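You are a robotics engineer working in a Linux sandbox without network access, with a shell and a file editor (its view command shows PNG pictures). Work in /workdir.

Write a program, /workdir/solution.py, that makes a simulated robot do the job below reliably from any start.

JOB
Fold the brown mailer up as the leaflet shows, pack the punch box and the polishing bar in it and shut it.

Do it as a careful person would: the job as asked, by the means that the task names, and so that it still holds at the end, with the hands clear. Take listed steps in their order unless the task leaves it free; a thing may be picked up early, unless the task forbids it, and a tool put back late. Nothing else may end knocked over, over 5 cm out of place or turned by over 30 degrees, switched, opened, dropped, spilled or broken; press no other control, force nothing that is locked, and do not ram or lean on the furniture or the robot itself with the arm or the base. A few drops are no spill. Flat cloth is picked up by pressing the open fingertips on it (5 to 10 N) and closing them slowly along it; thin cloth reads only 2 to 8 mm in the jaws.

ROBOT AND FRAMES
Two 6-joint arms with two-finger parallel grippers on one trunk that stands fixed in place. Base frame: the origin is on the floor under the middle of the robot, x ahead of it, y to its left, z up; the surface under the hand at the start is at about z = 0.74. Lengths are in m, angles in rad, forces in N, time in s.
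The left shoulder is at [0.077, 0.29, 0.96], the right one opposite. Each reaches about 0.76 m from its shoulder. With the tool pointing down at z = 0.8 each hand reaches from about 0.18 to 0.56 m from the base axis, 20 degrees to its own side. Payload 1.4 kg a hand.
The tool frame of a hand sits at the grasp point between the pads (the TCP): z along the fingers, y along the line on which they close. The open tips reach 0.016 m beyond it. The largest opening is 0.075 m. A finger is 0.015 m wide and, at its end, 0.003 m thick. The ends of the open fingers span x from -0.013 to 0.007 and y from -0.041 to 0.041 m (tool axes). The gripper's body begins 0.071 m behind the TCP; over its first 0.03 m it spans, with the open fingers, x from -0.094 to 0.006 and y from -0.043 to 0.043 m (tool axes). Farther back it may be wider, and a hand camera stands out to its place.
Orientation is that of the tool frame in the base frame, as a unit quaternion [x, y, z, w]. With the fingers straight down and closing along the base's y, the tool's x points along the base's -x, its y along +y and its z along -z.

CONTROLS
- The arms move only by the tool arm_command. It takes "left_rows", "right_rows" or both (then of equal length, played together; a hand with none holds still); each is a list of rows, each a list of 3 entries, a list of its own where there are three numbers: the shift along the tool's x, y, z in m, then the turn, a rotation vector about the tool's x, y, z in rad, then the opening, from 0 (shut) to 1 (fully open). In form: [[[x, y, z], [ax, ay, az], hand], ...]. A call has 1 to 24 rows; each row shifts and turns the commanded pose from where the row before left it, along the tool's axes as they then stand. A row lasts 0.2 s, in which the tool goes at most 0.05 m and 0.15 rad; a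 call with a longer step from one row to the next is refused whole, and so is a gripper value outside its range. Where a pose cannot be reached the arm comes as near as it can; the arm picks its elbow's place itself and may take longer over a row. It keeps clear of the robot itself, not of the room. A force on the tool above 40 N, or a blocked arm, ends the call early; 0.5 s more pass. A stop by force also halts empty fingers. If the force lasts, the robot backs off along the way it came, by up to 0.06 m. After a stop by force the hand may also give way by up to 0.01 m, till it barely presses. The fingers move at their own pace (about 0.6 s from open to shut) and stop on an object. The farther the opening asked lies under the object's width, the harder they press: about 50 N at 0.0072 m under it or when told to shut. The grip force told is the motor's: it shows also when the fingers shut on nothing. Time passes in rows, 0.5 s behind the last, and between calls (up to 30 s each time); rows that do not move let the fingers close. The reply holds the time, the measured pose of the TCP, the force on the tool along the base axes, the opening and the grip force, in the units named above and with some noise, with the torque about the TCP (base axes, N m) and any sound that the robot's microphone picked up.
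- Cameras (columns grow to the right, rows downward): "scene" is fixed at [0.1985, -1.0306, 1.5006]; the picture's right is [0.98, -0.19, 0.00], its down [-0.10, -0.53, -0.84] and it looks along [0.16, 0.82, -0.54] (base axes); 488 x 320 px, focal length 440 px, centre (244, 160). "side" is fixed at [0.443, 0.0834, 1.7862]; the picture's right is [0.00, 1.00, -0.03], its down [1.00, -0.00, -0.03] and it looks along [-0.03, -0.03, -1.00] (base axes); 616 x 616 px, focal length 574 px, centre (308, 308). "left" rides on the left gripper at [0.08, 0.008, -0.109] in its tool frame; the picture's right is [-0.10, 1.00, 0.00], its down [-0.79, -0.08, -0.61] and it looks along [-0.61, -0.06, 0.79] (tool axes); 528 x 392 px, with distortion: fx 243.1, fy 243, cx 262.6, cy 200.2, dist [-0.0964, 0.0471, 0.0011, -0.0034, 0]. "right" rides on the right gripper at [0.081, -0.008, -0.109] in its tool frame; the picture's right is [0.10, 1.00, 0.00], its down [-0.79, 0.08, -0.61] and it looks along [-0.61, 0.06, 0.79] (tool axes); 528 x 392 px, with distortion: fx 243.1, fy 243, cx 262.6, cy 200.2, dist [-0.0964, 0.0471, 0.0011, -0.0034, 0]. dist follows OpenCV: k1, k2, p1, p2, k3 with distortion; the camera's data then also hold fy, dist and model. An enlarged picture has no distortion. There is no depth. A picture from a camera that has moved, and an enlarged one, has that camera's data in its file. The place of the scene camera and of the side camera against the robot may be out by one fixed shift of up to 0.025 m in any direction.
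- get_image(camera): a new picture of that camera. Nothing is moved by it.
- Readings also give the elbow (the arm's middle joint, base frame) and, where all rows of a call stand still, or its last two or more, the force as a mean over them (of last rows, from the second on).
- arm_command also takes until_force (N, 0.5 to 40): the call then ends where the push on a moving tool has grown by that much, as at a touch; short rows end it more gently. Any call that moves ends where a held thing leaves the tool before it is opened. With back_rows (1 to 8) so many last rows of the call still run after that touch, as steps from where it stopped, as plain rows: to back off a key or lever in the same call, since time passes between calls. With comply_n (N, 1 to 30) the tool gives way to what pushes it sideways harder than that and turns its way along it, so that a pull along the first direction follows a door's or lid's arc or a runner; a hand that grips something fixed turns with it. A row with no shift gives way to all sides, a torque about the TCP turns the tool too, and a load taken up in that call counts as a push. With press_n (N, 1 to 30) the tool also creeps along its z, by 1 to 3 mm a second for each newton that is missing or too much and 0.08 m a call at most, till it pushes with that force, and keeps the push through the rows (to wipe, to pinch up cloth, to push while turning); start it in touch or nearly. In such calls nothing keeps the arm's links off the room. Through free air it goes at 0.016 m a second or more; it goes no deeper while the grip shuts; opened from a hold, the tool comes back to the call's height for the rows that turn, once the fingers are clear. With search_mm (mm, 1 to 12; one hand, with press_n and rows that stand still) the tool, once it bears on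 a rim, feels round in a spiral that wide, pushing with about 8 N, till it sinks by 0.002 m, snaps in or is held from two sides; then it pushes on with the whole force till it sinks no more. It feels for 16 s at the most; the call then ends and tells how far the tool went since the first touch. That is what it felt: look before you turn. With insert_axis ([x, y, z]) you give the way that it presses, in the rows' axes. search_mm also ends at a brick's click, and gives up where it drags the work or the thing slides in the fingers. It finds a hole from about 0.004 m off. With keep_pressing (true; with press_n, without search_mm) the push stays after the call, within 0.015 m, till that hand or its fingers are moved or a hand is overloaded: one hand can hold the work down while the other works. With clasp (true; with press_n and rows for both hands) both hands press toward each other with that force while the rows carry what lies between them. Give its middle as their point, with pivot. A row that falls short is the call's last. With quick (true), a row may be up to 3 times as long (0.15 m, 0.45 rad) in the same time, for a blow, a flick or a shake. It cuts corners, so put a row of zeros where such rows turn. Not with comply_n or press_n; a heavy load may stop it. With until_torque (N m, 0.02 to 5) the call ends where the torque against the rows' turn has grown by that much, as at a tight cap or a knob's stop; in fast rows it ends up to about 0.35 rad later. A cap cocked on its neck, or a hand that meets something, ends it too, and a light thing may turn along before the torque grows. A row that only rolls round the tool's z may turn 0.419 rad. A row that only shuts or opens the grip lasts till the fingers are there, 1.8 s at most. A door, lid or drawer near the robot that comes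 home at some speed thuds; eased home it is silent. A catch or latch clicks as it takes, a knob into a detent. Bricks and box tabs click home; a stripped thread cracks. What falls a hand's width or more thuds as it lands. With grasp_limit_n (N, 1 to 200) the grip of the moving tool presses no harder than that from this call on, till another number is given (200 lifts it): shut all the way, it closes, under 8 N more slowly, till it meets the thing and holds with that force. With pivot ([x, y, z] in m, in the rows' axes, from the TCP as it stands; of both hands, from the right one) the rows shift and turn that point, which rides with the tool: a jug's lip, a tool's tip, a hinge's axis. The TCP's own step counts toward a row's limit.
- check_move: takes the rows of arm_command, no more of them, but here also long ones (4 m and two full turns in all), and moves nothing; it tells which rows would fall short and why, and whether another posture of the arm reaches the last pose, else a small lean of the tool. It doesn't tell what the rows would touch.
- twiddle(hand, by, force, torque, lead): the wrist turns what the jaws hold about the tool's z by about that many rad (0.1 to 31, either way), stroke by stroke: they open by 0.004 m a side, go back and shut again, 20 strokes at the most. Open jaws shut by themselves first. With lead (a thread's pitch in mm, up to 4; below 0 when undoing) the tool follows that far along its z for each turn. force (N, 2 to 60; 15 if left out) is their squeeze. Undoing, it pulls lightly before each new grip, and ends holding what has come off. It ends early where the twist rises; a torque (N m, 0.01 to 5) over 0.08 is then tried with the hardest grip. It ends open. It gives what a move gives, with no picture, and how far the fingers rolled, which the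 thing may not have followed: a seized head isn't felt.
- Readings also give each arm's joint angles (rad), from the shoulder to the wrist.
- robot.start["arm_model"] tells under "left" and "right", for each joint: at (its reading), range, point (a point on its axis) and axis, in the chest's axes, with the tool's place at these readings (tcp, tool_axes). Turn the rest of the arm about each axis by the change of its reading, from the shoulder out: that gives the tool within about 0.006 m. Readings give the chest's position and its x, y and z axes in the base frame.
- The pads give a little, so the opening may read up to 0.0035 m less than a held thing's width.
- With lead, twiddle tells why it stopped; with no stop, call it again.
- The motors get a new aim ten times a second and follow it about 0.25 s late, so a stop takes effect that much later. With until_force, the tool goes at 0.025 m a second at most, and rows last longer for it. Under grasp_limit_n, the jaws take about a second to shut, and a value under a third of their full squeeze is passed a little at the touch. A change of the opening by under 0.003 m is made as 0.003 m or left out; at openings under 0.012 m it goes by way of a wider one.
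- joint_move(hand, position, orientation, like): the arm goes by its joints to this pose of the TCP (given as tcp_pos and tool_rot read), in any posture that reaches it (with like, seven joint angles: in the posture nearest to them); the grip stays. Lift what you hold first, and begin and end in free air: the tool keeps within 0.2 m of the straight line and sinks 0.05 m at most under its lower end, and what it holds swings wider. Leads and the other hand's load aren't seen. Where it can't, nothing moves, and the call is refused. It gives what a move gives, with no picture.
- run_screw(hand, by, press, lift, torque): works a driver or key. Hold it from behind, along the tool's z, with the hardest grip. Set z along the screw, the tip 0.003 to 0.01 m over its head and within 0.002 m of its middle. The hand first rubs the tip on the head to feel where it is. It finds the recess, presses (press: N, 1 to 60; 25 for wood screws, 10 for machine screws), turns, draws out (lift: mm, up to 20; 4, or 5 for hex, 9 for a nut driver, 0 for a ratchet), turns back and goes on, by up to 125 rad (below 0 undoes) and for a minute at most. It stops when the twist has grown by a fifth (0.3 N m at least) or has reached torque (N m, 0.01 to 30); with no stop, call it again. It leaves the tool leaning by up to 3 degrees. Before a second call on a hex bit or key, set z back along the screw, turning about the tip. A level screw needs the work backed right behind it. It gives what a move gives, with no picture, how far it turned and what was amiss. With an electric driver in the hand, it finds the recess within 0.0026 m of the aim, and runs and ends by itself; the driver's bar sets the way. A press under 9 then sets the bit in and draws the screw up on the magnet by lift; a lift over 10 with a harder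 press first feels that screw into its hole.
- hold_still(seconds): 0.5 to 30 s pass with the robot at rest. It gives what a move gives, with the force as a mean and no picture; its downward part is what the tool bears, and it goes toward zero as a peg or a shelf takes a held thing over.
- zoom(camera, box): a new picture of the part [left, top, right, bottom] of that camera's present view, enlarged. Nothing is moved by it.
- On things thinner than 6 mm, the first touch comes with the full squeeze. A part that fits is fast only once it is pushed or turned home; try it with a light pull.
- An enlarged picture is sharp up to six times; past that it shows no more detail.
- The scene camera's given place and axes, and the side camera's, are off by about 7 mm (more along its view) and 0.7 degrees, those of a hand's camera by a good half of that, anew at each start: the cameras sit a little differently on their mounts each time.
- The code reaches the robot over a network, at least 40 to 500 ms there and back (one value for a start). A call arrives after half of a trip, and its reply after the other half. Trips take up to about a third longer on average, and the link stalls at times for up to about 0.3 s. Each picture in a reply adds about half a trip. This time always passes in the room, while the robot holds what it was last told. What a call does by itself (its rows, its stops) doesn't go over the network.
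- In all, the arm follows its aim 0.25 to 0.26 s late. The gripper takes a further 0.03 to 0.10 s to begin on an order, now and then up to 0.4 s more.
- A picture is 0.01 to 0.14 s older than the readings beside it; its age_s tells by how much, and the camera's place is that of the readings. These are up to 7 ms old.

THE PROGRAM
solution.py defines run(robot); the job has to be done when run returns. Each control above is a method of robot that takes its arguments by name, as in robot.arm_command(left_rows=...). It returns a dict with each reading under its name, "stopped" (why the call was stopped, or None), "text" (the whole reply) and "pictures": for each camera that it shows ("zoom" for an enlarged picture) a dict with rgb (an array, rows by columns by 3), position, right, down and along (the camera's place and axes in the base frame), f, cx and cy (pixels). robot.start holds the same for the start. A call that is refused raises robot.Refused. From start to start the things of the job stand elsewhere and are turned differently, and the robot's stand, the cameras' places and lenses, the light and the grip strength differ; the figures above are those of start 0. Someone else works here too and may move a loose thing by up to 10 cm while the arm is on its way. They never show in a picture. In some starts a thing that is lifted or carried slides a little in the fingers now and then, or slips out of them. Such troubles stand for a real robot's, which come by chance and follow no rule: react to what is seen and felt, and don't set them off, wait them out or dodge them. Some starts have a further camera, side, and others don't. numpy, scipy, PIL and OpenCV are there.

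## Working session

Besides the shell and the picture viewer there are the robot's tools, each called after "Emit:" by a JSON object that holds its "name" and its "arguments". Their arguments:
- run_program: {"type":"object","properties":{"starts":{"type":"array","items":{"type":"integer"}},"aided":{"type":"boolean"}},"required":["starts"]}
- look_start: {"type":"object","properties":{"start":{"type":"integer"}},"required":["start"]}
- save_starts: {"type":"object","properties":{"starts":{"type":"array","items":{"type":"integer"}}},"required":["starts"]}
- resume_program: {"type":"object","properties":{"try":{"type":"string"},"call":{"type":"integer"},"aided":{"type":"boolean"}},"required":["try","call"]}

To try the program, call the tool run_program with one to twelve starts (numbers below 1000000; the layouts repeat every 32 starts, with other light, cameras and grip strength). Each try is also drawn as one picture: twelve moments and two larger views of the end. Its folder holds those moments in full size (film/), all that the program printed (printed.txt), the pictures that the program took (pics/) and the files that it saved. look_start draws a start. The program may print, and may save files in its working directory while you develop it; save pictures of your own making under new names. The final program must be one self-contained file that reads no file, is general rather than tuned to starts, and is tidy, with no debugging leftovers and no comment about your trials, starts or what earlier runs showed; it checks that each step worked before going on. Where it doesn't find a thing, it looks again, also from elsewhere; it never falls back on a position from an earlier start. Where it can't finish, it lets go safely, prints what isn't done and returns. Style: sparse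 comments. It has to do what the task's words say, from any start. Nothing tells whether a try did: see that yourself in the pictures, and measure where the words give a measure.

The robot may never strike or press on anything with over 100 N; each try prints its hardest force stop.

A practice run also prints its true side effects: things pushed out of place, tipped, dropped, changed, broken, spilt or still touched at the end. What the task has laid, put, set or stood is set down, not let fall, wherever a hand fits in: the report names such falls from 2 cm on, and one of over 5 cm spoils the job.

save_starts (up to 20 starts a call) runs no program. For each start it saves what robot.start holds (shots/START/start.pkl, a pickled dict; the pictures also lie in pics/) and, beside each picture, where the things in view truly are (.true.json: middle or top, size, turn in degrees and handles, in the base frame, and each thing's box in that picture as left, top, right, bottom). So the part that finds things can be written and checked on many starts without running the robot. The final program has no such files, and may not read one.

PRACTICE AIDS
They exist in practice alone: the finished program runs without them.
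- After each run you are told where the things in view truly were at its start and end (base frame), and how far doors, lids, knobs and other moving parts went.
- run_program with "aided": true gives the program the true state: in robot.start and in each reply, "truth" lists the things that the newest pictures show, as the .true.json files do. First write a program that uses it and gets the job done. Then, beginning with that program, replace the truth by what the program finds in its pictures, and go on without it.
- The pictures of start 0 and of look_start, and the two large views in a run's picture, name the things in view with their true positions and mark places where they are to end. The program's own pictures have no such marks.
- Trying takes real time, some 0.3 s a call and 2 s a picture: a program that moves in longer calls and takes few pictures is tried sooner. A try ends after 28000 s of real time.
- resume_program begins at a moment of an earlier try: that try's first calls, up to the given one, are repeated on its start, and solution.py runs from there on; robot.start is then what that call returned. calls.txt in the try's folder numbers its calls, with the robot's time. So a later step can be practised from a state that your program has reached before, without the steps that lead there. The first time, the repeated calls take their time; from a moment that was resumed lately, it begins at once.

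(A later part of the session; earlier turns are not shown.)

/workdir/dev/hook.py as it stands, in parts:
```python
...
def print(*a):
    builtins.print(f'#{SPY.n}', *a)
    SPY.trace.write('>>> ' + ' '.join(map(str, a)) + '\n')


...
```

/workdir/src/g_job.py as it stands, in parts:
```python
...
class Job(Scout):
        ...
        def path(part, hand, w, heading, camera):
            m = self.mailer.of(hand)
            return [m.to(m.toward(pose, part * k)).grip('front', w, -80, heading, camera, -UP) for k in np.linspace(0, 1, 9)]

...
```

View /workdir/pics/plate.png

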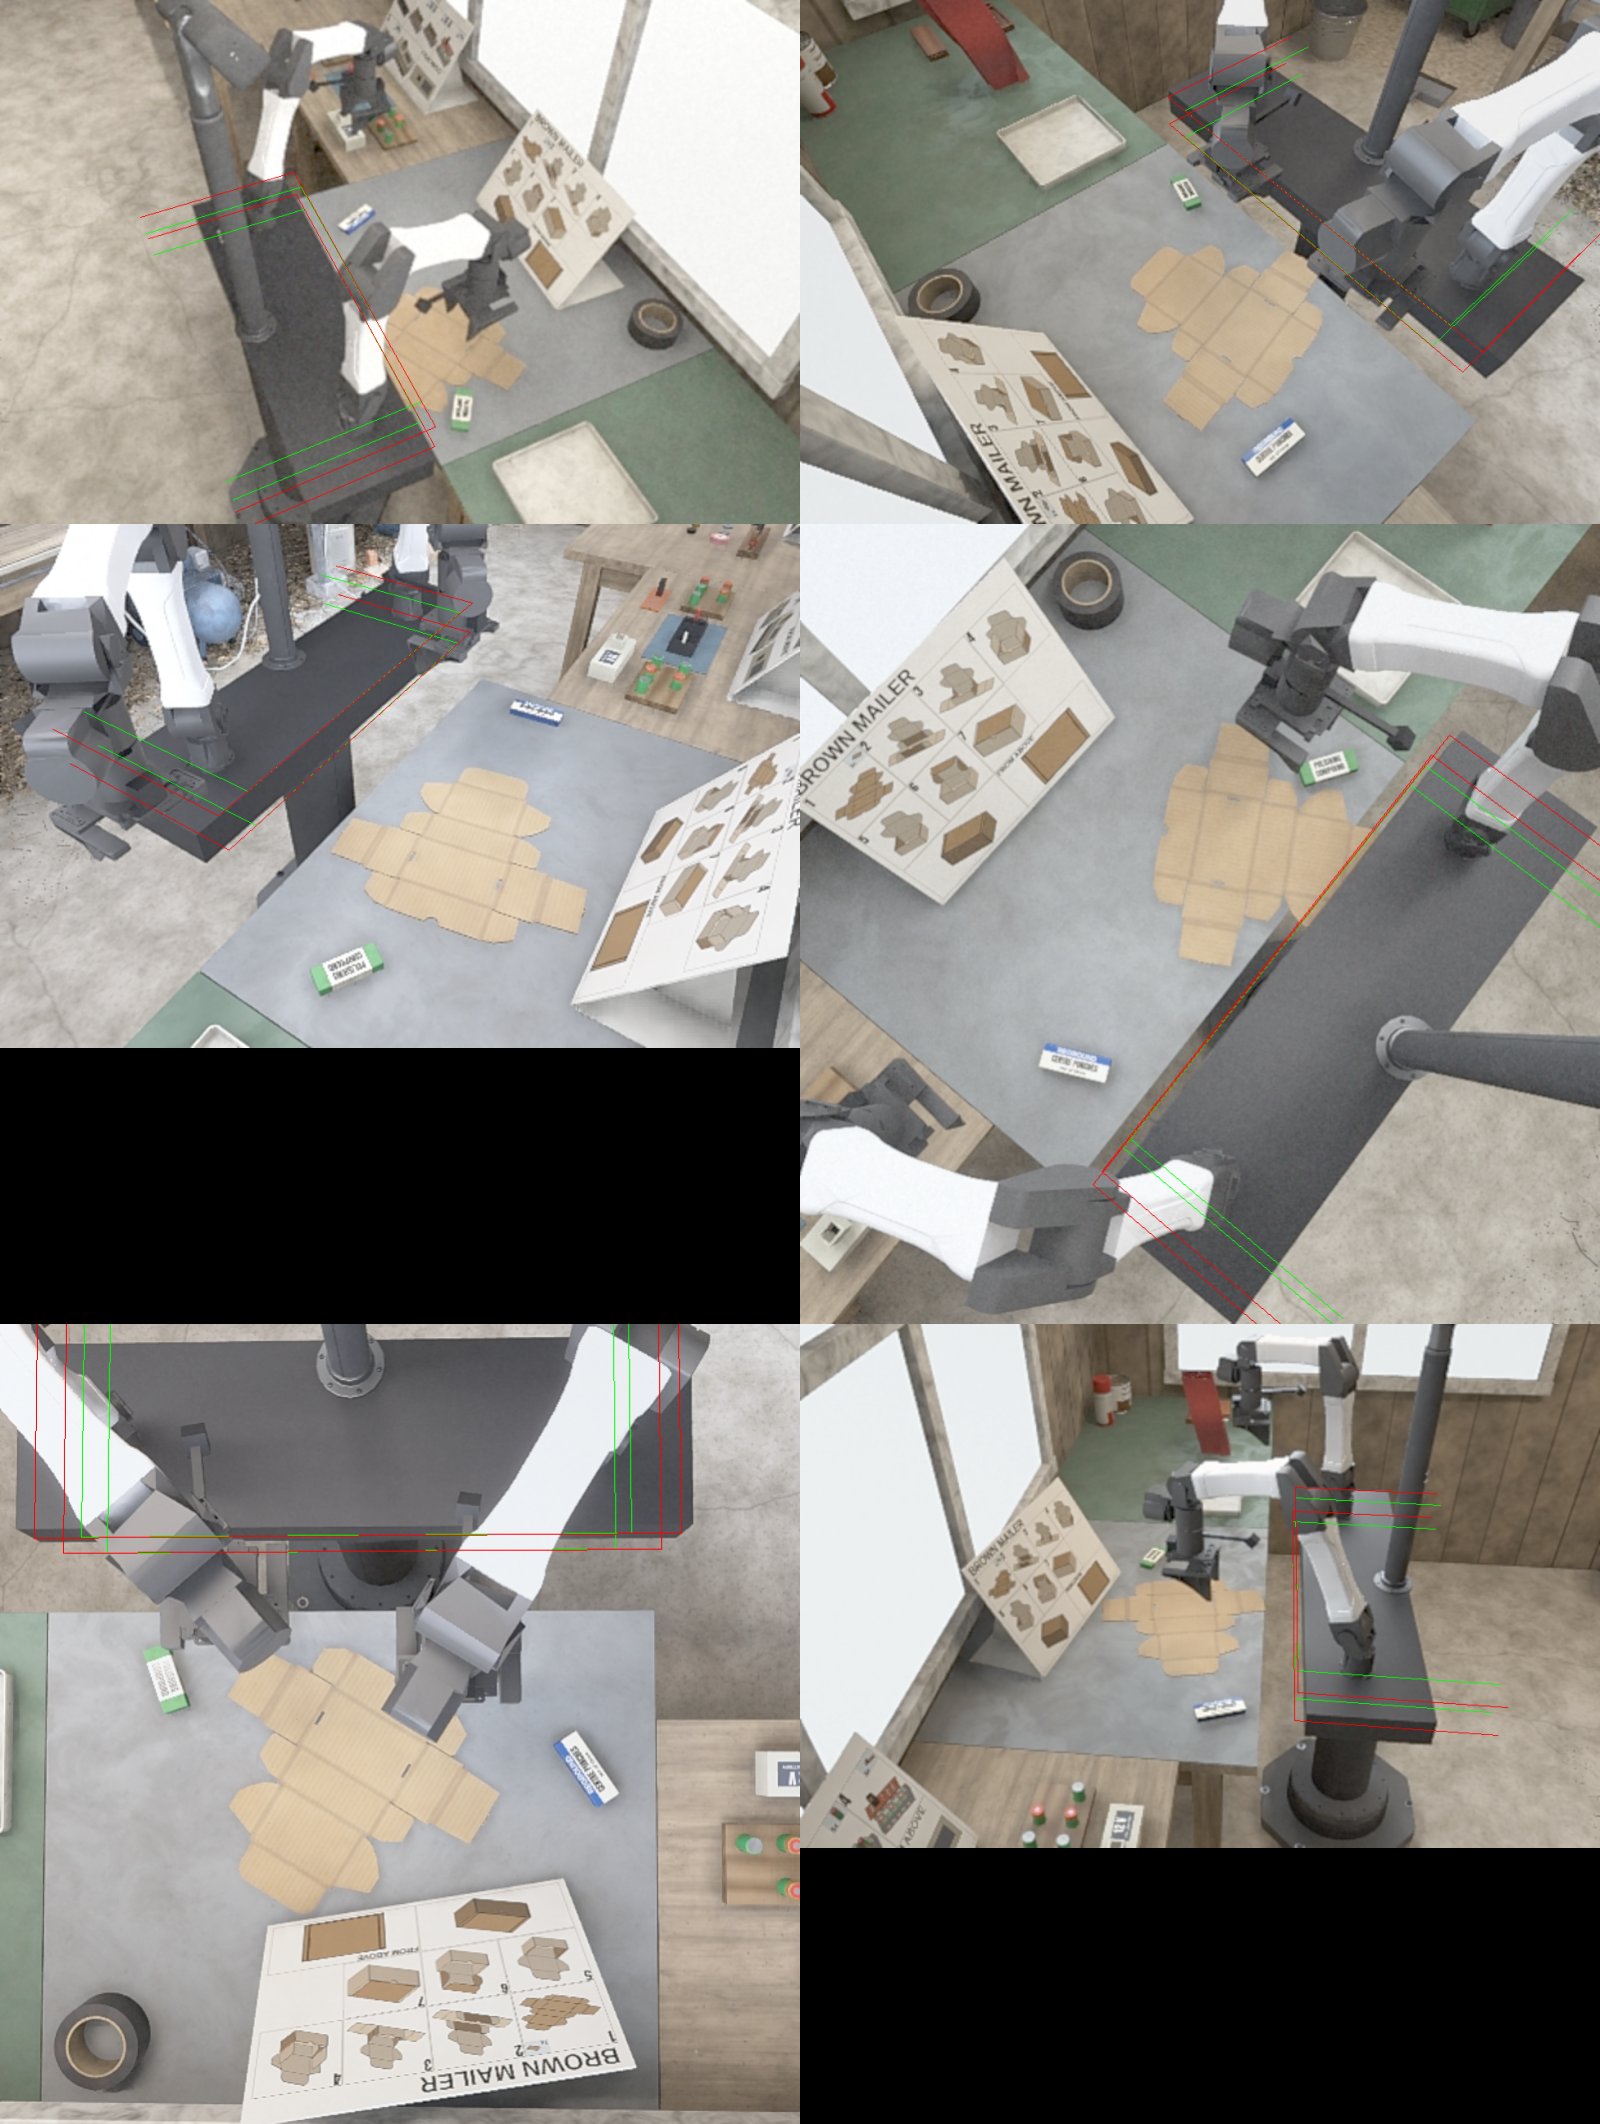

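```bash
cd /workdir && grep -n "FIXTURES" src/*.py; cat lead.py; grep -h "blocked" runs/0[4-7]*/trace.txt | grep -v ">>>" | cut -c1-300; python3 - <<'E'
import re
L=[l.split() for l in open('runs/075_start2004/calls.txt')]
import glob,os
P={int(os.path.basename(f).split('_')[0]):os.path.basename(f) for f in glob.glob('runs/075_start2004/pics/*.png')}
t0=0;out=[]
for n,t,_,name in L:
    n=int(n);t=float(t)
    if n>225: out.append(f"{n}:{name[:3]}{t-t0:.1f}")
    t0=t
print(' '.join(out))
E
```

```text
src/e_rig.py:3:FIXTURES = [upright_box((-1, -2, 0), (2, 2, TABLE)),
src/e_rig.py:93:        return FIXTURES + [upright_box((.3, self.widths[self.left] + .09, 0), (2, 2, .82)),
exec(open('dry.py').read().split("if __name__")[0])
np.set_printoptions(precision=2,suppress=True,linewidth=200)
add0=Hand.add; L={}
def add(s,way):
    add0(s,way)
    if way.force.any():
        lead=(way.force@s.jacobian(s.q))/STIFF0
        a,b=forward(s.side,s.q),forward(s.side,s.q+lead)
        w=where().split('<'); k=(s.name[0],w[0] if not w[0].startswith(('press','sweep')) else w[0]+'<'+w[1])
        v=(norm(a[0]-b[0])*1e3,norm(rotvec(a[1].T@b[1])),np.abs(lead).max(),norm(way.force),np.round(lead,2),np.round(s.q,2))
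        if v[1]>L.get(k,(0,0))[1]: L[k]=v
Hand.add=add
for n in sys.argv[1:]: dry(int(n),None,False)
for k,v in sorted(L.items(),key=lambda e:-e[1][2])[:20]: print(k,'%.0f mm %.3f rad joint %.3f F %.1f %s q %s'%v)
#394 840s fold_last_wing:720 | 434,-2,-84.4 tilt2(u1,v1) pun(444,-7,754,97,2) pol(444,-6,771,-89,2) |l -57,43,105 e2,5,2 F-1,-0,-1 o2 |r 17,18,160 e2,-1,4 F-0,0,-1 o2 stopped=stopped in row 2 (right hand): the arm was blocked; the commanded pose is now the measured one
#340 798s fold_last_wing:720 | 436,-1,-83.1 tilt1(u1,v1) pun(442,-1,753,-81,1) pol(440,-2,770,92,1) |l -59,44,103 e-1,6,1 F-1,-0,-1 o2 |r 17,21,160 e2,2,2 F-0,1,-1 o2 stopped=stopped in row 2 (right hand): the arm was blocked; the commanded pose is now the measured one
#351 824s fold_last_wing:720 | 439,0,-83.3 lid=8 tuck=68 pol(443,0,768,92,0) |r 17,12,155 e-0,-0,-1 F0,1,-0 o2 stopped=stopped in row 2 (right hand): the arm was blocked; the commanded pose is now the measured one
#368 862s braced:<sweep:88<fold_wing:668<fold_last_wing:724 | 443,-1,-84.0 wL=100 tilt1(u0,v1) pun(449,-1,752,-82,1) pol(447,-2,769,91,1) |l -66,27,104 e-2,1,0 F-1,1,-0 o44 |r 16,9,156 e1,1,1 F-0,1,-1 o2 stopped=stopped in row 2 (right hand): the arm was blocked; the commanded pose is now the measur
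#320 662s braced:<sweep:88<fold_tuck:710<attempt:834 | 434,1,-82.8 lid=3 tuck=107 wL=0 pun(442,-4,752,-80,0) pol(439,0,769,94,0) |l -55,43,101 e0,10,-2 F-1,-0,0 o2 |r 22,-0,126 e1,2,12 F1,-0,-1 o32 stopped=stopped in row 2 (left hand): the arm was blocked; the commanded pose is now the measured one
226:zoo0.4 227:arm7.3 228:arm3.7 229:arm2.0 230:arm2.4 231:zoo0.3 232:zoo0.4 233:zoo0.4 234:arm2.0 235:arm3.5 236:arm1.5 237:arm3.6 238:arm1.4 239:zoo0.3 240:zoo0.5 241:zoo0.4 242:arm1.8 243:zoo0.3 244:zoo0.4 245:zoo0.5 246:arm1.8 247:zoo0.3 248:zoo0.4 249:zoo0.4 250:arm1.8 251:zoo0.3 252:zoo0.4 253:zoo0.5 254:arm1.8 255:zoo0.3 256:zoo0.4 257:zoo0.5 258:arm1.8 259:arm3.1 260:arm2.0 261:arm1.9 262:arm2.2 263:arm1.8 264:arm2.9 265:arm1.8 266:arm2.0 267:arm3.6 268:arm3.3 269:arm5.4 270:arm1.2 271:arm2.3 272:zoo0.3 273:zoo0.4 274:zoo0.5 275:arm5.4 276:arm2.9 277:arm2.4 278:arm3.7 279:arm4.2 280:zoo0.3 281:zoo0.5 282:zoo0.4 283:zoo0.4 284:arm6.0 285:arm3.0 286:arm3.3 287:arm2.0 288:arm2.6 289:zoo0.2 290:zoo0.5 291:zoo0.4 292:arm2.0 293:arm3.9 294:arm1.6 295:arm2.5 296:arm1.1 297:zoo0.3 298:zoo0.5 299:zoo0.4 300:arm3.2 301:arm2.0 302:arm1.7 303:arm2.3 304:arm1.7 305:arm2.4 306:arm1.8 307:arm2.4 308:arm1.8 309:arm2.0 310:arm3.6 311:arm3.5 312:arm5.4 313:arm1.1 314:arm3.0 315:zoo0.2 316:zoo0.5 317:zoo0.4 318:arm4.9 319:arm2.8 320:arm2.4 321:arm1.2 322:arm3.6 323:zoo0.2 324:zoo0.5 325:zoo0.4 326:arm4.6 327:get0.3 328:arm2.2 329:get0.3 330:arm5.5 331:arm1.4 332:arm2.0 333:arm1.4 334:arm1.4 335:arm1.8 336:get0.3 337:arm5.1 338:arm1.4 339:arm5.7 340:arm2.2 341:arm1.4 342:arm2.9 343:arm2.8 344:zoo0.3 345:zoo0.4 346:zoo0.4 347:arm3.5 348:arm2.8 349:arm2.4 350:arm3.9 351:arm2.8 352:zoo0.3 353:zoo0.5 354:zoo0.4 355:zoo0.5 356:arm6.1 357:arm1.5 358:arm1.8 359:arm2.1 360:arm2.4 361:arm1.2 362:arm3.0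 363:zoo0.2 364:zoo0.5 365:zoo0.4 366:arm3.8 367:get0.3 368:arm2.4 369:get0.3 370:arm5.1 371:arm1.5 372:arm5.8 373:arm2.6 374:arm1.5 375:arm2.8 376:arm3.0 377:zoo0.3 378:zoo0.4 379:zoo0.4 380:arm2.6 381:arm2.8 382:arm2.5 383:arm1.1 384:arm3.4 385:zoo0.3 386:zoo0.5 387:zoo0.4 388:arm6.0 389:arm1.4 390:arm1.4 391:arm1.7 392:arm1.2 393:arm1.7 394:arm1.2 395:arm1.8 396:hol3.7 397:arm2.4 398:arm3.2 399:zoo0.3 400:zoo0.4 401:zoo0.4 402:arm4.9 403:arm3.9 404:arm1.8 405:arm1.3 406:arm1.4 407:arm1.2 408:hol2.8 409:arm2.0 410:arm2.1 411:arm5.8 412:arm1.2 413:zoo0.3 414:zoo0.4 415:zoo0.4 416:arm6.4 417:arm4.2 418:arm1.9 419:arm3.1 420:arm2.5 421:joi1.0 422:arm6.4 423:arm1.3 424:joi1.1 425:zoo0.2 426:zoo0.5 427:zoo0.5 428:zoo0.4 429:arm7.0 430:arm4.5 431:arm1.6 432:arm2.8 433:arm2.0 434:joi1.0 435:arm6.4 436:arm1.4 437:joi1.0 438:zoo0.3 439:zoo0.4 440:zoo0.4 441:zoo0.4 442:arm7.0 443:arm3.5 444:arm1.7 445:arm2.8 446:arm2.0 447:joi1.0 448:arm5.9 449:arm1.4 450:joi1.0 451:zoo0.3 452:zoo0.4 453:zoo0.4 454:zoo0.5 455:arm6.8 456:arm4.2 457:arm1.2 458:arm5.5 459:arm1.4 460:arm1.5 461:arm1.4 462:arm1.0 463:arm1.8 464:hol3.8 465:arm2.4 466:arm2.2 467:arm2.8 468:arm5.8 469:arm1.8 470:zoo0.3 471:zoo0.5 472:zoo0.4 473:zoo0.4 474:arm2.9 475:arm5.1 476:arm3.1 477:arm4.7 478:arm3.2 479:arm1.8 480:arm4.6 481:arm2.4 482:arm2.2 483:hol20.8 484:arm1.8 485:arm4.0 486:arm2.7 487:zoo0.3 488:zoo0.4 489:zoo0.5 490:zoo0.4 491:arm7.6 492:arm2.6
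```

```bash
cd /workdir && for s in 3205 3206 3208; do echo == $s; grep -E "^#[0-9]+ [0-9]+s (seat|lock)" runs/076_start$s/trace.txt | sed -E 's/<attempt[^|]*//' | cut -c1-220; done
```

```text
== 3205
#189 408s seat:478<seat:1074<fold_side:397| 438,1,-85.8 feR=92 iR=74 |l -59,45,99 e-4,1,-4 F-0,2,14 o2 |r 68,4,28 e2,3,3 F0,1,3 o23 tab50.66,3.45 o89.5 t85.7 b88.8
#190 410s seat:482<seat:1074<fold_side:397| 438,1,-85.7 feR=90 oR=90 tR=69 iR=111 |l -59,45,99 e-4,1,-4 F-2,2,14 o2 |r 75,4,27 e2,3,5 F1,-2,4 o8.6/38N tab71.56,1.55 o90.4 t68.8 b88.8
#191 412s seat:489<seat:1074<fold_side:397| 438,1,-85.7 beR=89 tR=71 iR=96 |l -59,45,99 e-4,1,-4 F-1,2,14 o2 |r 72,4,23 e-1,3,3 F1,-1,3 o20 tab57.98,3.22 o89.0 t71.2 b88.8
#192 418s seat:491<seat:1074<fold_side:397| 438,0,-85.7 iR=108 |l -60,45,99 e-4,1,-4 F-1,2,14 o2 |r 74,3,22 e2,3,2 F1,-1,2 o9.5/1N tab71.35,1.29 o89.9 t71.6 b88.9
#193 422s seat:493<seat:1074<fold_side:397| 438,0,-85.7 tR=75 iR=106 |l -60,45,99 e-4,0,-4 F-1,2,14 o2 |r 75,-4,7 e2,-4,-7 F-1,-0,-2 o8.8/25N tab71.66,0.90 o90.1 t74.8 b89.3
#194 424s seat:489<seat:1074<fold_side:397| 438,0,-85.7 lid=1 |l -60,44,99 e-4,0,-4 F-1,2,14 o2 |r 72,1,23 e-1,1,3 F1,-1,1 o20 tab70.32,1.04 o89.7 t74.1 b89.3
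#195 426s seat:491<seat:1074<fold_side:397| 438,0,-85.7 |l -60,44,99 e-4,0,-4 F-1,2,13 o2 |r 74,1,22 e1,0,2 F3,-1,2 o9.9/1N tab70.83,0.94 o90.2 t74.3 b89.4
#196 429s seat:493<seat:1074<fold_side:397| 438,0,-85.7 tR=77 iR=104 |l -59,44,99 e-4,-0,-4 F-1,2,14 o2 |r 75,-4,6 e3,-5,-8 F1,-1,-0 o9.7/1N tab71.50,0.72 o89.8 t76.6 b89.8
#197 431s seat:489<seat:1074<fold_side:397| 438,0,-85.7 back=90 |l -59,43,98 e-4,-1,-4 F-0,8,14 o2 |r 72,1,19 e-1,0,-1 F0,-1,2 o20 tab70.36,0.82 o89.7 t76.0 b90.1
#198 437s seat:491<seat:1074<fold_side:397| 438,0,-85.7 |l -59,43,99 e-4,-1,-4 F-1,4,14 o2 |r 75,1,19 e2,0,-1 F0,-1,2 o9.7/1N tab71.30,0.76 o89.8 t76.3 b90.5
#199 441s seat:493<seat:1074<fold_side:397| 438,0,-85.7 front=86 lid=-1 tR=80 iR=100 |l -59,43,99 e-4,-1,-4 F-0,2,14 o2 |r 75,-4,6 e2,-5,-8 F2,-4,0 o9.7/0N tab71.53,0.36 o89.7 t79.8 b91.2 heard=click
#200 444s seat:498<seat:1074<fold_side:397| 437,0,-85.6 front=88 |l -59,44,99 e-4,-2,-4 F-1,3,14 o2 |r 51,-39,85 e-2,0,-1 F-2,3,-1 o70 tab70.29,0.49 o89.6 t78.9 b91.2
#201 449s lock:510<fold_side:401| 437,-1,-85.5 |l -60,43,99 e-4,-2,-4 F1,3,14 o2 |r 66,-0,77 e-3,-2,2 F-5,7,-2 o0 tab70.38,0.40 o89.6 t79.6 b91.3
#202 450s lock:514<fold_side:401| 437,-1,-85.6 |l -60,43,99 e-4,-2,-4 F-2,3,14 o2 |r 66,0,106 e-3,-1,1 F-2,2,-4 o0 tab70.38,0.40 o89.6 t79.6 b91.3
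#235 508s seat:478<seat:1074<fold_side:397| 433,-3,-93.9 iL=56 |l -68,5,29 e-2,6,4 F0,2,3 o25 |r 55,42,96 e2,1,-7 F1,4,12 o2 tab45.85,3.83 o89.7 t98.6 b91.3
#236 510s seat:482<seat:1074<fold_side:397| 433,-3,-94.4 feL=90 tL=69 iL=111 |l -75,4,29 e-2,5,7 F-2,-3,2 o8.6/39N |r 54,42,96 e2,1,-7 F0,5,13 o2 tab71.54,1.53 o90.0 t69.4 b91.3
#237 512s seat:489<seat:1074<fold_side:397| 433,-3,-94.4 beL=89 oL=89 tL=76 iL=90 |l -73,4,24 e2,5,4 F-3,-4,1 o20 |r 54,42,95 e2,1,-7 F-0,4,12 o2 tab57.59,2.69 o88.9 t76.5 b91.3
#238 514s seat:491<seat:1074<fold_side:397| 433,-3,-94.4 tL=74 iL=106 |l -75,3,23 e-1,4,3 F0,-0,2 o9.5/3N |r 54,42,95 e2,1,-7 F-1,4,12 o2 tab71.17,1.07 o89.8 t73.6 b91.3
#239 517s seat:493<seat:1074<fold_side:397| 433,-3,-94.3 tL=85 iL=95 |l -75,-2,6 e-1,-2,-8 F2,1,-1 o9.5/1N |r 55,42,95 e2,0,-7 F-0,4,12 o2 tab71.65,-0.30 o89.6 t85.4 b91.3 heard=click
#240 520s seat:498<seat:1074<fold_side:397| 433,-3,-94.3 |l -54,-41,87 e0,0,-0 F2,2,-1 o70 |r 55,42,95 e2,0,-7 F1,3,12 o2 tab70.29,-0.20 o89.5 t84.8 b91.3
#241 525s lock:510<fold_side:401| 432,-3,-94.4 tL=95 iL=84 |l -71,0,73 e0,0,-2 F-1,-1,-2 o0 |r 54,42,96 e2,-0,-7 F1,2,12 o2 tab70.38,-1.43 o89.5 t95.0 b91.3
#242 526s lock:514<fold_side:401| 432,-3,-94.4 |l -73,3,108 e-1,3,3 F5,6,-0 o0 |r 54,42,96 e2,-0,-7 F0,3,12 o2 tab70.38,-1.43 o89.5 t95.0 b91.3
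== 3206
#204 492s seat:478<seat:1074<fold_side:397| 436,-0,-86.0 feR=91 iR=74 |l -56,45,97 e-2,-4,-5 F-0,1,14 o2 |r 69,2,30 e2,3,5 F-1,2,2 o23 tab49.79,3.96 o89.4 t84.7 b90.6
#205 495s seat:482<seat:1074<fold_side:397| 436,-0,-85.9 feR=90 oR=90 tR=68 iR=112 |l -56,45,97 e-2,-4,-5 F0,1,13 o2 |r 75,2,29 e1,3,7 F1,-2,2 o8.7/37N tab71.58,1.64 o90.0 t68.4 b90.6
#206 497s seat:489<seat:1074<fold_side:397| 436,-0,-85.9 tR=71 iR=97 |l -56,45,97 e-2,-4,-5 F0,1,14 o2 |r 73,2,25 e-2,4,5 F0,-0,1 o20 tab58.90,2.99 o89.0 t71.2 b90.5
#207 499s seat:491<seat:1074<fold_side:397| 436,-0,-85.9 iR=109 |l -56,45,97 e-2,-4,-5 F-0,1,14 o2 |r 76,2,25 e1,4,5 F0,-0,2 o9.6/2N tab71.28,1.40 o89.9 t70.6 b90.5
#208 502s seat:493<seat:1074<fold_side:397| 436,-0,-85.9 tR=76 iR=104 |l -56,46,97 e-2,-4,-5 F-0,2,14 o2 |r 76,-7,6 e1,-5,-8 F1,-0,-2 o9.6/1N tab71.42,0.80 o89.8 t75.9 b90.4
#209 504s seat:489<seat:1074<fold_side:397| 436,-0,-85.9 lid=-1 |l -56,45,97 e-2,-4,-5 F-1,2,14 o2 |r 75,-3,22 e-0,-2,2 F0,-0,1 o21 tab70.28,0.90 o89.7 t75.3 b90.3
#210 506s seat:491<seat:1074<fold_side:397| 436,-0,-85.9 |l -56,45,97 e-2,-4,-5 F1,1,13 o2 |r 76,-3,21 e1,-1,1 F1,-0,1 o9.3/3N tab71.53,0.85 o89.8 t75.5 b90.3
#211 510s seat:493<seat:1074<fold_side:397| 436,-0,-85.3 |l -56,46,97 e-2,-4,-5 F0,1,14 o2 |r 76,-8,7 e1,-6,-7 F0,-1,-3 o9.3/2N tab71.48,0.64 o89.7 t77.4 b90.2
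#212 512s seat:489<seat:1074<fold_side:397| 436,-0,-85.3 back=90 iR=102 |l -56,46,97 e-2,-3,-5 F0,1,13 o2 |r 74,-3,21 e-0,-1,1 F-0,-1,1 o20 tab70.35,0.75 o89.7 t76.6 b90.0
#213 514s seat:491<seat:1074<fold_side:397| 436,-0,-85.3 |l -56,46,97 e-2,-3,-5 F-0,1,13 o2 |r 76,-3,21 e2,-1,1 F-0,-0,1 o9.3/3N tab71.60,0.71 o89.8 t76.7 b90.0
#214 518s seat:493<seat:1074<fold_side:397| 436,-0,-85.3 front=84 tR=81 iR=100 |l -55,46,97 e-2,-3,-5 F-1,1,12 o2 |r 76,-6,6 e1,-4,-8 F0,-1,-4 o9.3/3N tab71.51,0.25 o89.7 t80.7 b90.0 heard=click
#215 521s seat:498<seat:1074<fold_side:397| 435,-0,-85.8 front=88 |l -56,47,97 e-2,-3,-5 F-1,2,14 o2 |r 59,-43,86 e4,-1,-0 F-7,7,-4 o70 tab70.37,0.37 o89.6 t79.9 b89.9
#216 526s lock:510<fold_side:401| 435,-0,-85.3 tR=95 iR=85 |l -55,47,97 e-2,-3,-5 F0,0,13 o2 |r 73,-4,74 e1,-2,-1 F-0,-2,-3 o0 tab71.33,-1.45 o89.6 t95.0 b89.9
#217 528s lock:514<fold_side:401| 435,-0,-85.3 |l -55,47,97 e-2,-3,-5 F-1,0,13 o2 |r 72,-2,107 e-0,-0,2 F0,1,-3 o0 tab71.22,-1.44 o89.6 t94.9 b89.9
#252 595s seat:478<seat:1074<fold_side:397| 433,-1,-93.4 feL=93 iL=55 |l -68,6,30 e-0,5,5 F-1,-0,4 o25 |r 60,42,97 e4,2,-5 F0,4,12 o2 tab45.06,3.79 o90.3 t99.1 b91.3
#253 598s seat:482<seat:1074<fold_side:397| 433,-1,-93.8 tL=86 iL=78 |l -72,6,30 e3,5,8 F0,-1,4 o18 |r 60,42,97 e4,2,-5 F0,5,12 o2 tab54.11,1.89 o90.3 t86.1 b91.3
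#254 599s seat:486<seat:1074<fold_side:397| 433,-1,-93.8 feL=89 tL=94 iL=65 |l -67,5,18 e2,4,3 F-1,1,2 o27 |r 60,42,97 e4,1,-5 F-0,4,11 o2 tab49.89,2.96 o89.0 t94.3 b91.3
#255 602s seat:482<seat:1074<fold_side:397| 433,-1,-93.8 tL=70 iL=110 |l -76,5,19 e-1,4,4 F0,-0,-1 o8.4/39N |r 60,42,97 e4,1,-5 F-0,5,11 o2 tab71.64,1.51 o90.0 t69.6 b91.3
#256 604s seat:489<seat:1074<fold_side:397| 433,-1,-93.8 tL=74 iL=95 |l -74,3,22 e2,2,2 F0,-0,1 o20 |r 60,42,97 e4,1,-5 F-0,4,12 o2 tab59.92,2.42 o89.1 t73.8 b91.3
#257 606s seat:491<seat:1074<fold_side:397| 433,-1,-93.8 iL=107 |l -76,3,22 e-1,2,2 F-0,0,2 o9.6/2N |r 60,41,97 e4,1,-5 F-0,4,12 o2 tab71.21,1.20 o89.9 t72.4 b91.3
#258 609s seat:493<seat:1074<fold_side:397| 432,-1,-94.0 tL=86 iL=95 |l -76,-0,7 e-0,-2,-7 F3,8,-5 o9.6/2N |r 60,42,97 e4,1,-5 F-0,3,10 o2 tab71.54,-0.35 o89.6 t85.8 b91.3 heard=click
#259 613s seat:498<seat:1074<fold_side:397| 432,-1,-94.0 |l -54,-40,85 e1,0,-1 F5,7,-2 o70 |r 60,42,97 e4,1,-5 F-0,4,12 o2 tab70.38,-0.30 o89.5 t85.6 b91.3
#260 618s lock:510<fold_side:401| 432,-1,-94.0 tR=93 tL=94 iL=86 |l -72,1,73 e1,-1,-2 F-2,-4,-1 o0 |r 60,42,97 e4,0,-5 F1,3,12 o2 tab70.37,-1.27 o89.5 t93.7 b91.3
#261 620s lock:514<fold_side:401| 432,-1,-93.9 |l -71,3,105 e2,1,0 F-2,-4,-3 o0 |r 60,42,97 e4,0,-5 F-0,3,12 o2 tab70.37,-1.27 o89.5 t93.7 b91.3
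== 3208
#209 438s seat:478<seat:1074<fold_side:397| 436,2,-86.0 tR=77 iR=79 |l -56,44,97 e-2,-5,-6 F-1,-1,14 o2 |r 69,4,29 e2,5,4 F0,-0,4 o25 tab47.51,6.36 o88.5 t77.4 b90.4
#210 440s seat:482<seat:1074<fold_side:397| 436,2,-86.0 oR=90 tR=69 iR=111 |l -56,44,97 e-2,-5,-6 F-1,-1,13 o2 |r 76,4,29 e2,5,7 F0,-0,3 o8.6/37N tab71.54,1.52 o90.1 t69.4 b90.4
#211 442s seat:489<seat:1074<fold_side:397| 436,2,-85.9 iR=96 |l -56,44,97 e-2,-5,-6 F-1,-1,14 o2 |r 72,4,24 e-2,5,4 F3,-6,2 o20 tab57.21,3.54 o89.0 t70.2 b90.4
#212 444s seat:491<seat:1074<fold_side:397| 436,2,-85.9 iR=110 |l -56,44,97 e-2,-5,-6 F-0,-1,14 o2 |r 76,4,24 e2,5,4 F0,-3,3 o8.3/55N tab71.60,1.40 o90.0 t70.5 b90.4
#213 447s seat:493<seat:1074<fold_side:397| 436,2,-85.9 |l -56,44,97 e-2,-5,-6 F-1,-1,15 o2 |r 76,4,23 e1,4,9 F5,-7,6 o8.3/56N tab71.60,1.40 o90.0 t70.5 b90.5
#214 449s seat:489<seat:1074<fold_side:397| 436,2,-85.9 |l -56,44,97 e-2,-5,-6 F-1,-1,14 o2 |r 77,-1,21 e3,-0,1 F-0,-1,2 o20 tab70.07,1.56 o89.8 t69.5 b90.4
#215 451s seat:491<seat:1074<fold_side:397| 436,2,-85.9 |l -56,44,97 e-2,-5,-6 F-1,-1,14 o2 |r 77,-1,21 e2,0,1 F1,-1,1 o9.3/3N tab71.54,1.52 o90.0 t69.5 b90.4
#216 454s seat:493<seat:1074<fold_side:397| 436,2,-85.8 tR=77 iR=104 |l -56,45,97 e-2,-5,-6 F-0,-1,14 o2 |r 76,-3,6 e2,-3,-8 F1,-2,-1 o9.4/4N tab71.60,0.71 o89.8 t76.7 b90.4
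#217 456s seat:489<seat:1074<fold_side:397| 436,2,-85.9 |l -56,45,97 e-2,-5,-6 F-1,-1,14 o2 |r 74,1,21 e-1,1,1 F0,1,0 o20 tab70.37,0.85 o89.7 t75.7 b90.3
#218 458s seat:491<seat:1074<fold_side:397| 436,2,-85.8 |l -56,45,97 e-2,-5,-6 F-0,-0,14 o2 |r 76,1,21 e1,1,1 F1,-0,2 o9.4/3N tab71.53,0.83 o89.8 t75.7 b90.3
#219 461s seat:493<seat:1074<fold_side:397| 436,1,-85.8 |l -56,45,97 e-2,-5,-6 F-1,-0,14 o2 |r 75,-2,6 e2,-2,-8 F0,1,-2 o9.4/3N tab71.48,0.66 o89.7 t77.2 b90.3
#220 464s seat:498<seat:1074<fold_side:397| 436,1,-85.8 |l -56,45,97 e-2,-5,-6 F-1,1,14 o2 |r 56,-42,85 e3,-1,-2 F-6,6,-3 o70 tab70.36,0.79 o89.7 t76.2 b90.3
#224 471s lock:510<fold_side:401| 436,1,-85.7 front=88 tR=83 iR=96 |l -56,45,97 e-2,-5,-6 F-0,-1,14 o2 |r 75,-1,73 e3,-1,-2 F-3,4,-2 o0 tab70.32,0.04 o89.6 t82.7 b90.5 heard=click
#225 476s lock:510<fold_side:401| 436,1,-85.7 tR=95 iR=85 |l -56,45,97 e-2,-5,-6 F-0,-0,15 o2 |r 74,-1,73 e3,-1,-2 F-5,6,-2 o0 tab71.01,-1.45 o89.6 t95.0 b90.6
#226 477s lock:514<fold_side:401| 436,1,-85.7 |l -56,45,97 e-2,-6,-6 F-1,-1,14 o2 |r 74,1,106 e2,1,1 F-1,1,-4 o0 tab70.90,-1.44 o89.6 t94.9 b90.6
#259 530s seat:478<seat:1074<fold_side:397| 436,-0,-93.7 feL=89 beL=89 oL=89 tL=96 iL=61 |l -68,5,27 e0,4,2 F-1,-0,3 o25 |r 58,41,97 e2,1,-5 F0,5,13 o2 tab48.07,3.55 o88.9 t96.2 b91.3
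#260 532s seat:482<seat:1074<fold_side:397| 437,-0,-93.7 tL=82 iL=83 |l -71,6,27 e3,5,5 F-2,-2,3 o18 |r 58,41,97 e2,1,-6 F0,6,12 o2 tab55.77,1.87 o90.4 t82.3 b91.3
#261 534s seat:486<seat:1074<fold_side:397| 436,-0,-93.8 tL=92 iL=69 |l -67,4,15 e2,3,0 F1,1,2 o27 |r 58,41,97 e2,1,-5 F1,4,12 o2 tab51.45,2.61 o89.0 t92.2 b91.3
#262 536s seat:482<seat:1074<fold_side:397| 436,-0,-93.7 tL=75 iL=106 |l -75,4,16 e-1,3,1 F1,3,-0 o8.6/39N |r 58,41,97 e2,1,-5 F0,4,12 o2 tab71.66,0.93 o89.8 t74.8 b91.3
#263 537s seat:489<seat:1074<fold_side:397| 436,-0,-93.7 tL=79 iL=100 |l -77,-0,19 e-2,-1,-1 F3,4,-1 o20 |r 58,40,97 e2,1,-5 F-0,4,13 o2 tab70.39,0.49 o89.6 t78.9 b91.3
#264 544s seat:491<seat:1074<fold_side:397| 436,1,-93.9 |l -75,1,19 e-1,-1,-1 F0,-0,0 o9.6/2N |r 58,41,97 e2,1,-5 F-0,4,12 o2 tab71.53,0.40 o89.7 t79.4 b91.3
#265 547s seat:493<seat:1074<fold_side:397| 436,1,-94.0 tL=86 iL=94 |l -75,-2,6 e0,-3,-8 F2,3,-3 o9.4/2N |r 58,41,97 e2,0,-5 F0,5,13 o2 tab71.64,-0.38 o89.6 t86.1 b91.3 heard=click
#266 550s seat:498<seat:1074<fold_side:397| 436,1,-94.0 |l -54,-41,86 e1,-1,-1 F1,3,-2 o69 |r 58,41,97 e2,0,-5 F0,3,12 o2 tab70.38,-0.34 o89.5 t85.9 b91.3
#267 556s lock:510<fold_side:401| 436,1,-94.0 tL=95 iL=84 |l -70,-1,74 e2,-2,-1 F4,6,-2 o0 |r 59,41,97 e2,0,-5 F-0,3,12 o2 tab70.38,-1.42 o89.6 t94.8 b91.3
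#268 557s lock:514<fold_side:401| 436,1,-94.0 |l -70,2,106 e2,1,1 F0,0,-2 o0 |r 59,41,97 e2,0,-5 F-0,4,14 o2 tab70.38,-1.42 o89.6 t94.8 b91.3
```

```bash
cd /workdir && python3 - <<'E'
L=[l.split() for l in open('runs/075_start2004/calls.txt')]
t0=0;out=[]
for n,t,_,name in L:
    n=int(n);t=float(t)
    if 150<n<232: out.append(f"{n}:{name[:3]}{t-t0:.1f}")
    t0=t
print(' '.join(out))
E
grep -E "^#(1[6-9][0-9]|2[01][0-9]) " runs/076_start2004/trace.txt | sed -E 's/<attempt[^|]*//' | awk '{print $1,$2,$3}' | cut -c1-60 | tr '\n' ';'; ls runs/075_start2004/pics | grep png | tr '\n' ' '
```

```text
151:arm2.4 152:arm2.6 153:arm2.5 154:arm2.0 155:zoo0.3 156:zoo0.4 157:zoo0.5 158:zoo0.4 159:arm7.8 160:arm2.2 161:arm5.6 162:arm1.6 163:arm2.4 164:arm2.0 165:hol4.7 166:arm2.4 167:arm4.2 168:arm2.4 169:arm2.2 170:hol4.8 171:arm2.4 172:arm2.6 173:arm2.2 174:arm2.4 175:zoo0.3 176:zoo0.4 177:zoo0.5 178:zoo0.4 179:arm6.3 180:arm3.3 181:arm2.0 182:arm3.3 183:zoo0.3 184:zoo0.4 185:zoo0.4 186:arm2.1 187:arm3.7 188:arm2.8 189:arm3.4 190:joi0.9 191:arm3.8 192:joi1.1 193:zoo0.2 194:zoo0.5 195:zoo0.4 196:zoo0.5 197:arm11.2 198:arm3.5 199:arm2.1 200:arm4.0 201:zoo0.3 202:zoo0.4 203:zoo0.4 204:arm2.1 205:arm4.3 206:arm2.8 207:arm5.0 208:joi1.1 209:arm2.7 210:joi1.1 211:zoo0.3 212:zoo0.4 213:zoo0.5 214:zoo0.4 215:arm9.1 216:arm2.6 217:get0.3 218:get0.4 219:get0.5 220:get0.4 221:arm8.2 222:arm4.0 223:zoo0.3 224:zoo0.5 225:zoo0.4 226:zoo0.4 227:arm7.3 228:arm3.7 229:arm2.0 230:arm2.4 231:zoo0.3
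#160 374s pinch:74<fold_ears:343|;#161 377s fold_ears:346|;#162 382s fold_ear:375<fold_ears:353|;#163 384s fold_ear:375<fold_ears:353|;#164 386s fold_ear:375<fold_ears:353|;#165 388s fold_ear:375<fold_ears:353|;#166 393s wait:<fold_ear:376<fold_ears:353|;#167 396s fold_ear:379<fold_ears:353|;#168 400s fold_ear:375<fold_ears:353|;#169 402s fold_ear:375<fold_ears:353|;#170 404s fold_ear:375<fold_ears:353|;#171 409s wait:<fold_ear:376<fold_ears:353|;#172 412s fold_ear:379<fold_ears:353|;#173 414s fold_ears:357|;#174 416s anchor:<visit:<look:|;#175 419s anchor:<visit:<look:|;#176 419s look:;#177 419s look:;#178 419s look:;#179 419s look:;#180 429s pinch:74<hold_lid:110<fold_side:387|;#181 432s anchor:<retire:<carry:115<hold_lid:112<fold_side:3;#182 434s carry:119<hold_lid:112<fold_side:387|;#183 437s anchor:<visit:<look:<fold_side:388|;#184 437s look:<fold_side:388;#185 437s look:<fold_side:388;#186 437s look:<fold_side:388;#187 440s roll:422<fold_side:390|;#188 444s roll:425<fold_side:390|;#189 446s roll:428<fold_side:390|;#190 450s upright:132<roll:430<fold_side:390|;#191 450s square_back:148<roll:432<fold_side:390;#192 450s square_back:148<roll:432<fold_side:390;#193 450s square_back:148<roll:432<fold_side:390;#194 453s square_back:152<roll:432<fold_side:390|;#195 453s square_back:148<roll:432<fold_side:390;#196 453s square_back:148<roll:432<fold_side:390;#197 453s square_back:148<roll:432<fold_side:390;#198 456s square_back:152<roll:432<fold_side:390|;#199 456s square_back:148<roll:432<fold_side:390;#200 456s square_back:148<roll:432<fold_side:390;#201 456s square_back:148<roll:432<fold_side:390;#202 460s roll:436<fold_side:390|;#203 462s roll:439<fold_side:390|;#204 464s roll:443<fold_side:390|;#205 466s roll:446<fold_side:390|;#206 469s seat:478<seat:1074<fold_side:397|;#207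 471s seat:482<seat:1074<fold_side:397|;#208 473s seat:489<seat:1074<fold_side:397|;#209 475s seat:491<seat:1074<fold_side:397|;#210 479s seat:493<seat:1074<fold_side:397|;#211 481s seat:489<seat:1074<fold_side:397|;#212 483s seat:491<seat:1074<fold_side:397|;#213 486s seat:493<seat:1074<fold_side:397|;#214 488s seat:489<seat:1074<fold_side:397|;#215 490s seat:491<seat:1074<fold_side:397|;#216 494s seat:493<seat:1074<fold_side:397|;#217 497s seat:498<seat:1074<fold_side:397|;#218 502s lock:510<fold_side:401|;#219 504s lock:514<fold_side:401|;000_left.png 000_right.png 000_scene.png 000_side.png 004_scene.png 005_right.png 006_left.png 007_side.png 008_zoom.png 009_zoom.png 012_left.png 014_left.png 017_left.png 019_left.png 022_left.png 026_right.png 028_right.png 031_right.png 033_right.png 036_right.png 038_right.png 041_right.png 043_right.png 046_right.png 050_left.png 052_left.png 055_left.png 057_left.png 062_left.png 073_zoom.png 074_zoom.png 075_zoom.png 076_zoom.png 082_left.png 083_right.png 084_zoom.png 085_zoom.png 093_left.png 094_right.png 095_zoom.png 096_zoom.png 104_left.png 105_right.png 106_zoom.png 107_zoom.png 110_zoom.png 111_zoom.png 112_zoom.png 113_zoom.png 126_zoom.png 127_zoom.png 129_zoom.png 130_zoom.png 147_zoom.png 148_zoom.png 149_zoom.png 150_zoom.png 166_zoom.png 167_zoom.png 168_zoom.png 169_zoom.png 188_zoom.png 189_zoom.png 190_zoom.png 191_zoom.png 210_zoom.png 211_zoom.png 212_zoom.png 213_zoom.png 219_zoom.png 220_zoom.png 221_zoom.png 230_zoom.png 231_zoom.png 232_zoom.png 233_zoom.png 238_zoom.png 239_zoom.png 241_zoom.png 249_zoom.png 250_zoom.png 251_zoom.png 252_zoom.png 256_left.png 257_right.png 258_scene.png 259_side.png 262_zoom.png 263_zoom.png 264_zoom.png 265_zoom.png 271_zoom.png 272_zoom.png 273_zoom.png 279_zoom.png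 280_zoom.png 281_zoom.png 283_zoom.png 284_zoom.png 285_zoom.png 287_zoom.png 288_zoom.png 289_zoom.png 291_zoom.png 292_zoom.png 293_zoom.png 295_zoom.png 296_zoom.png 297_zoom.png 314_zoom.png 315_zoom.png 316_zoom.png 322_zoom.png 323_zoom.png 324_zoom.png 325_zoom.png 332_zoom.png 333_zoom.png 334_zoom.png 340_zoom.png 341_zoom.png 342_zoom.png 359_zoom.png 360_zoom.png 361_zoom.png 368_zoom.png 369_zoom.png 370_zoom.png 372_left.png 374_left.png 381_left.png 390_zoom.png 391_zoom.png 392_zoom.png 398_zoom.png 399_zoom.png 400_zoom.png 401_zoom.png 410_zoom.png 411_zoom.png 412_zoom.png 414_right.png 416_right.png 424_zoom.png 425_zoom.png 426_zoom.png 433_zoom.png 434_zoom.png 435_zoom.png 447_zoom.png 448_zoom.png 449_zoom.png 462_zoom.png 463_zoom.png 464_zoom.png 474_zoom.png 475_zoom.png 477_zoom.png 478_zoom.png 488_zoom.png 489_zoom.png 490_zoom.png 491_zoom.png 502_zoom.png 503_zoom.png 504_zoom.png 505_zoom.png 521_zoom.png 522_zoom.png 523_zoom.png 524_zoom.png 540_zoom.png 541_zoom.png 542_zoom.png 543_zoom.png 
```

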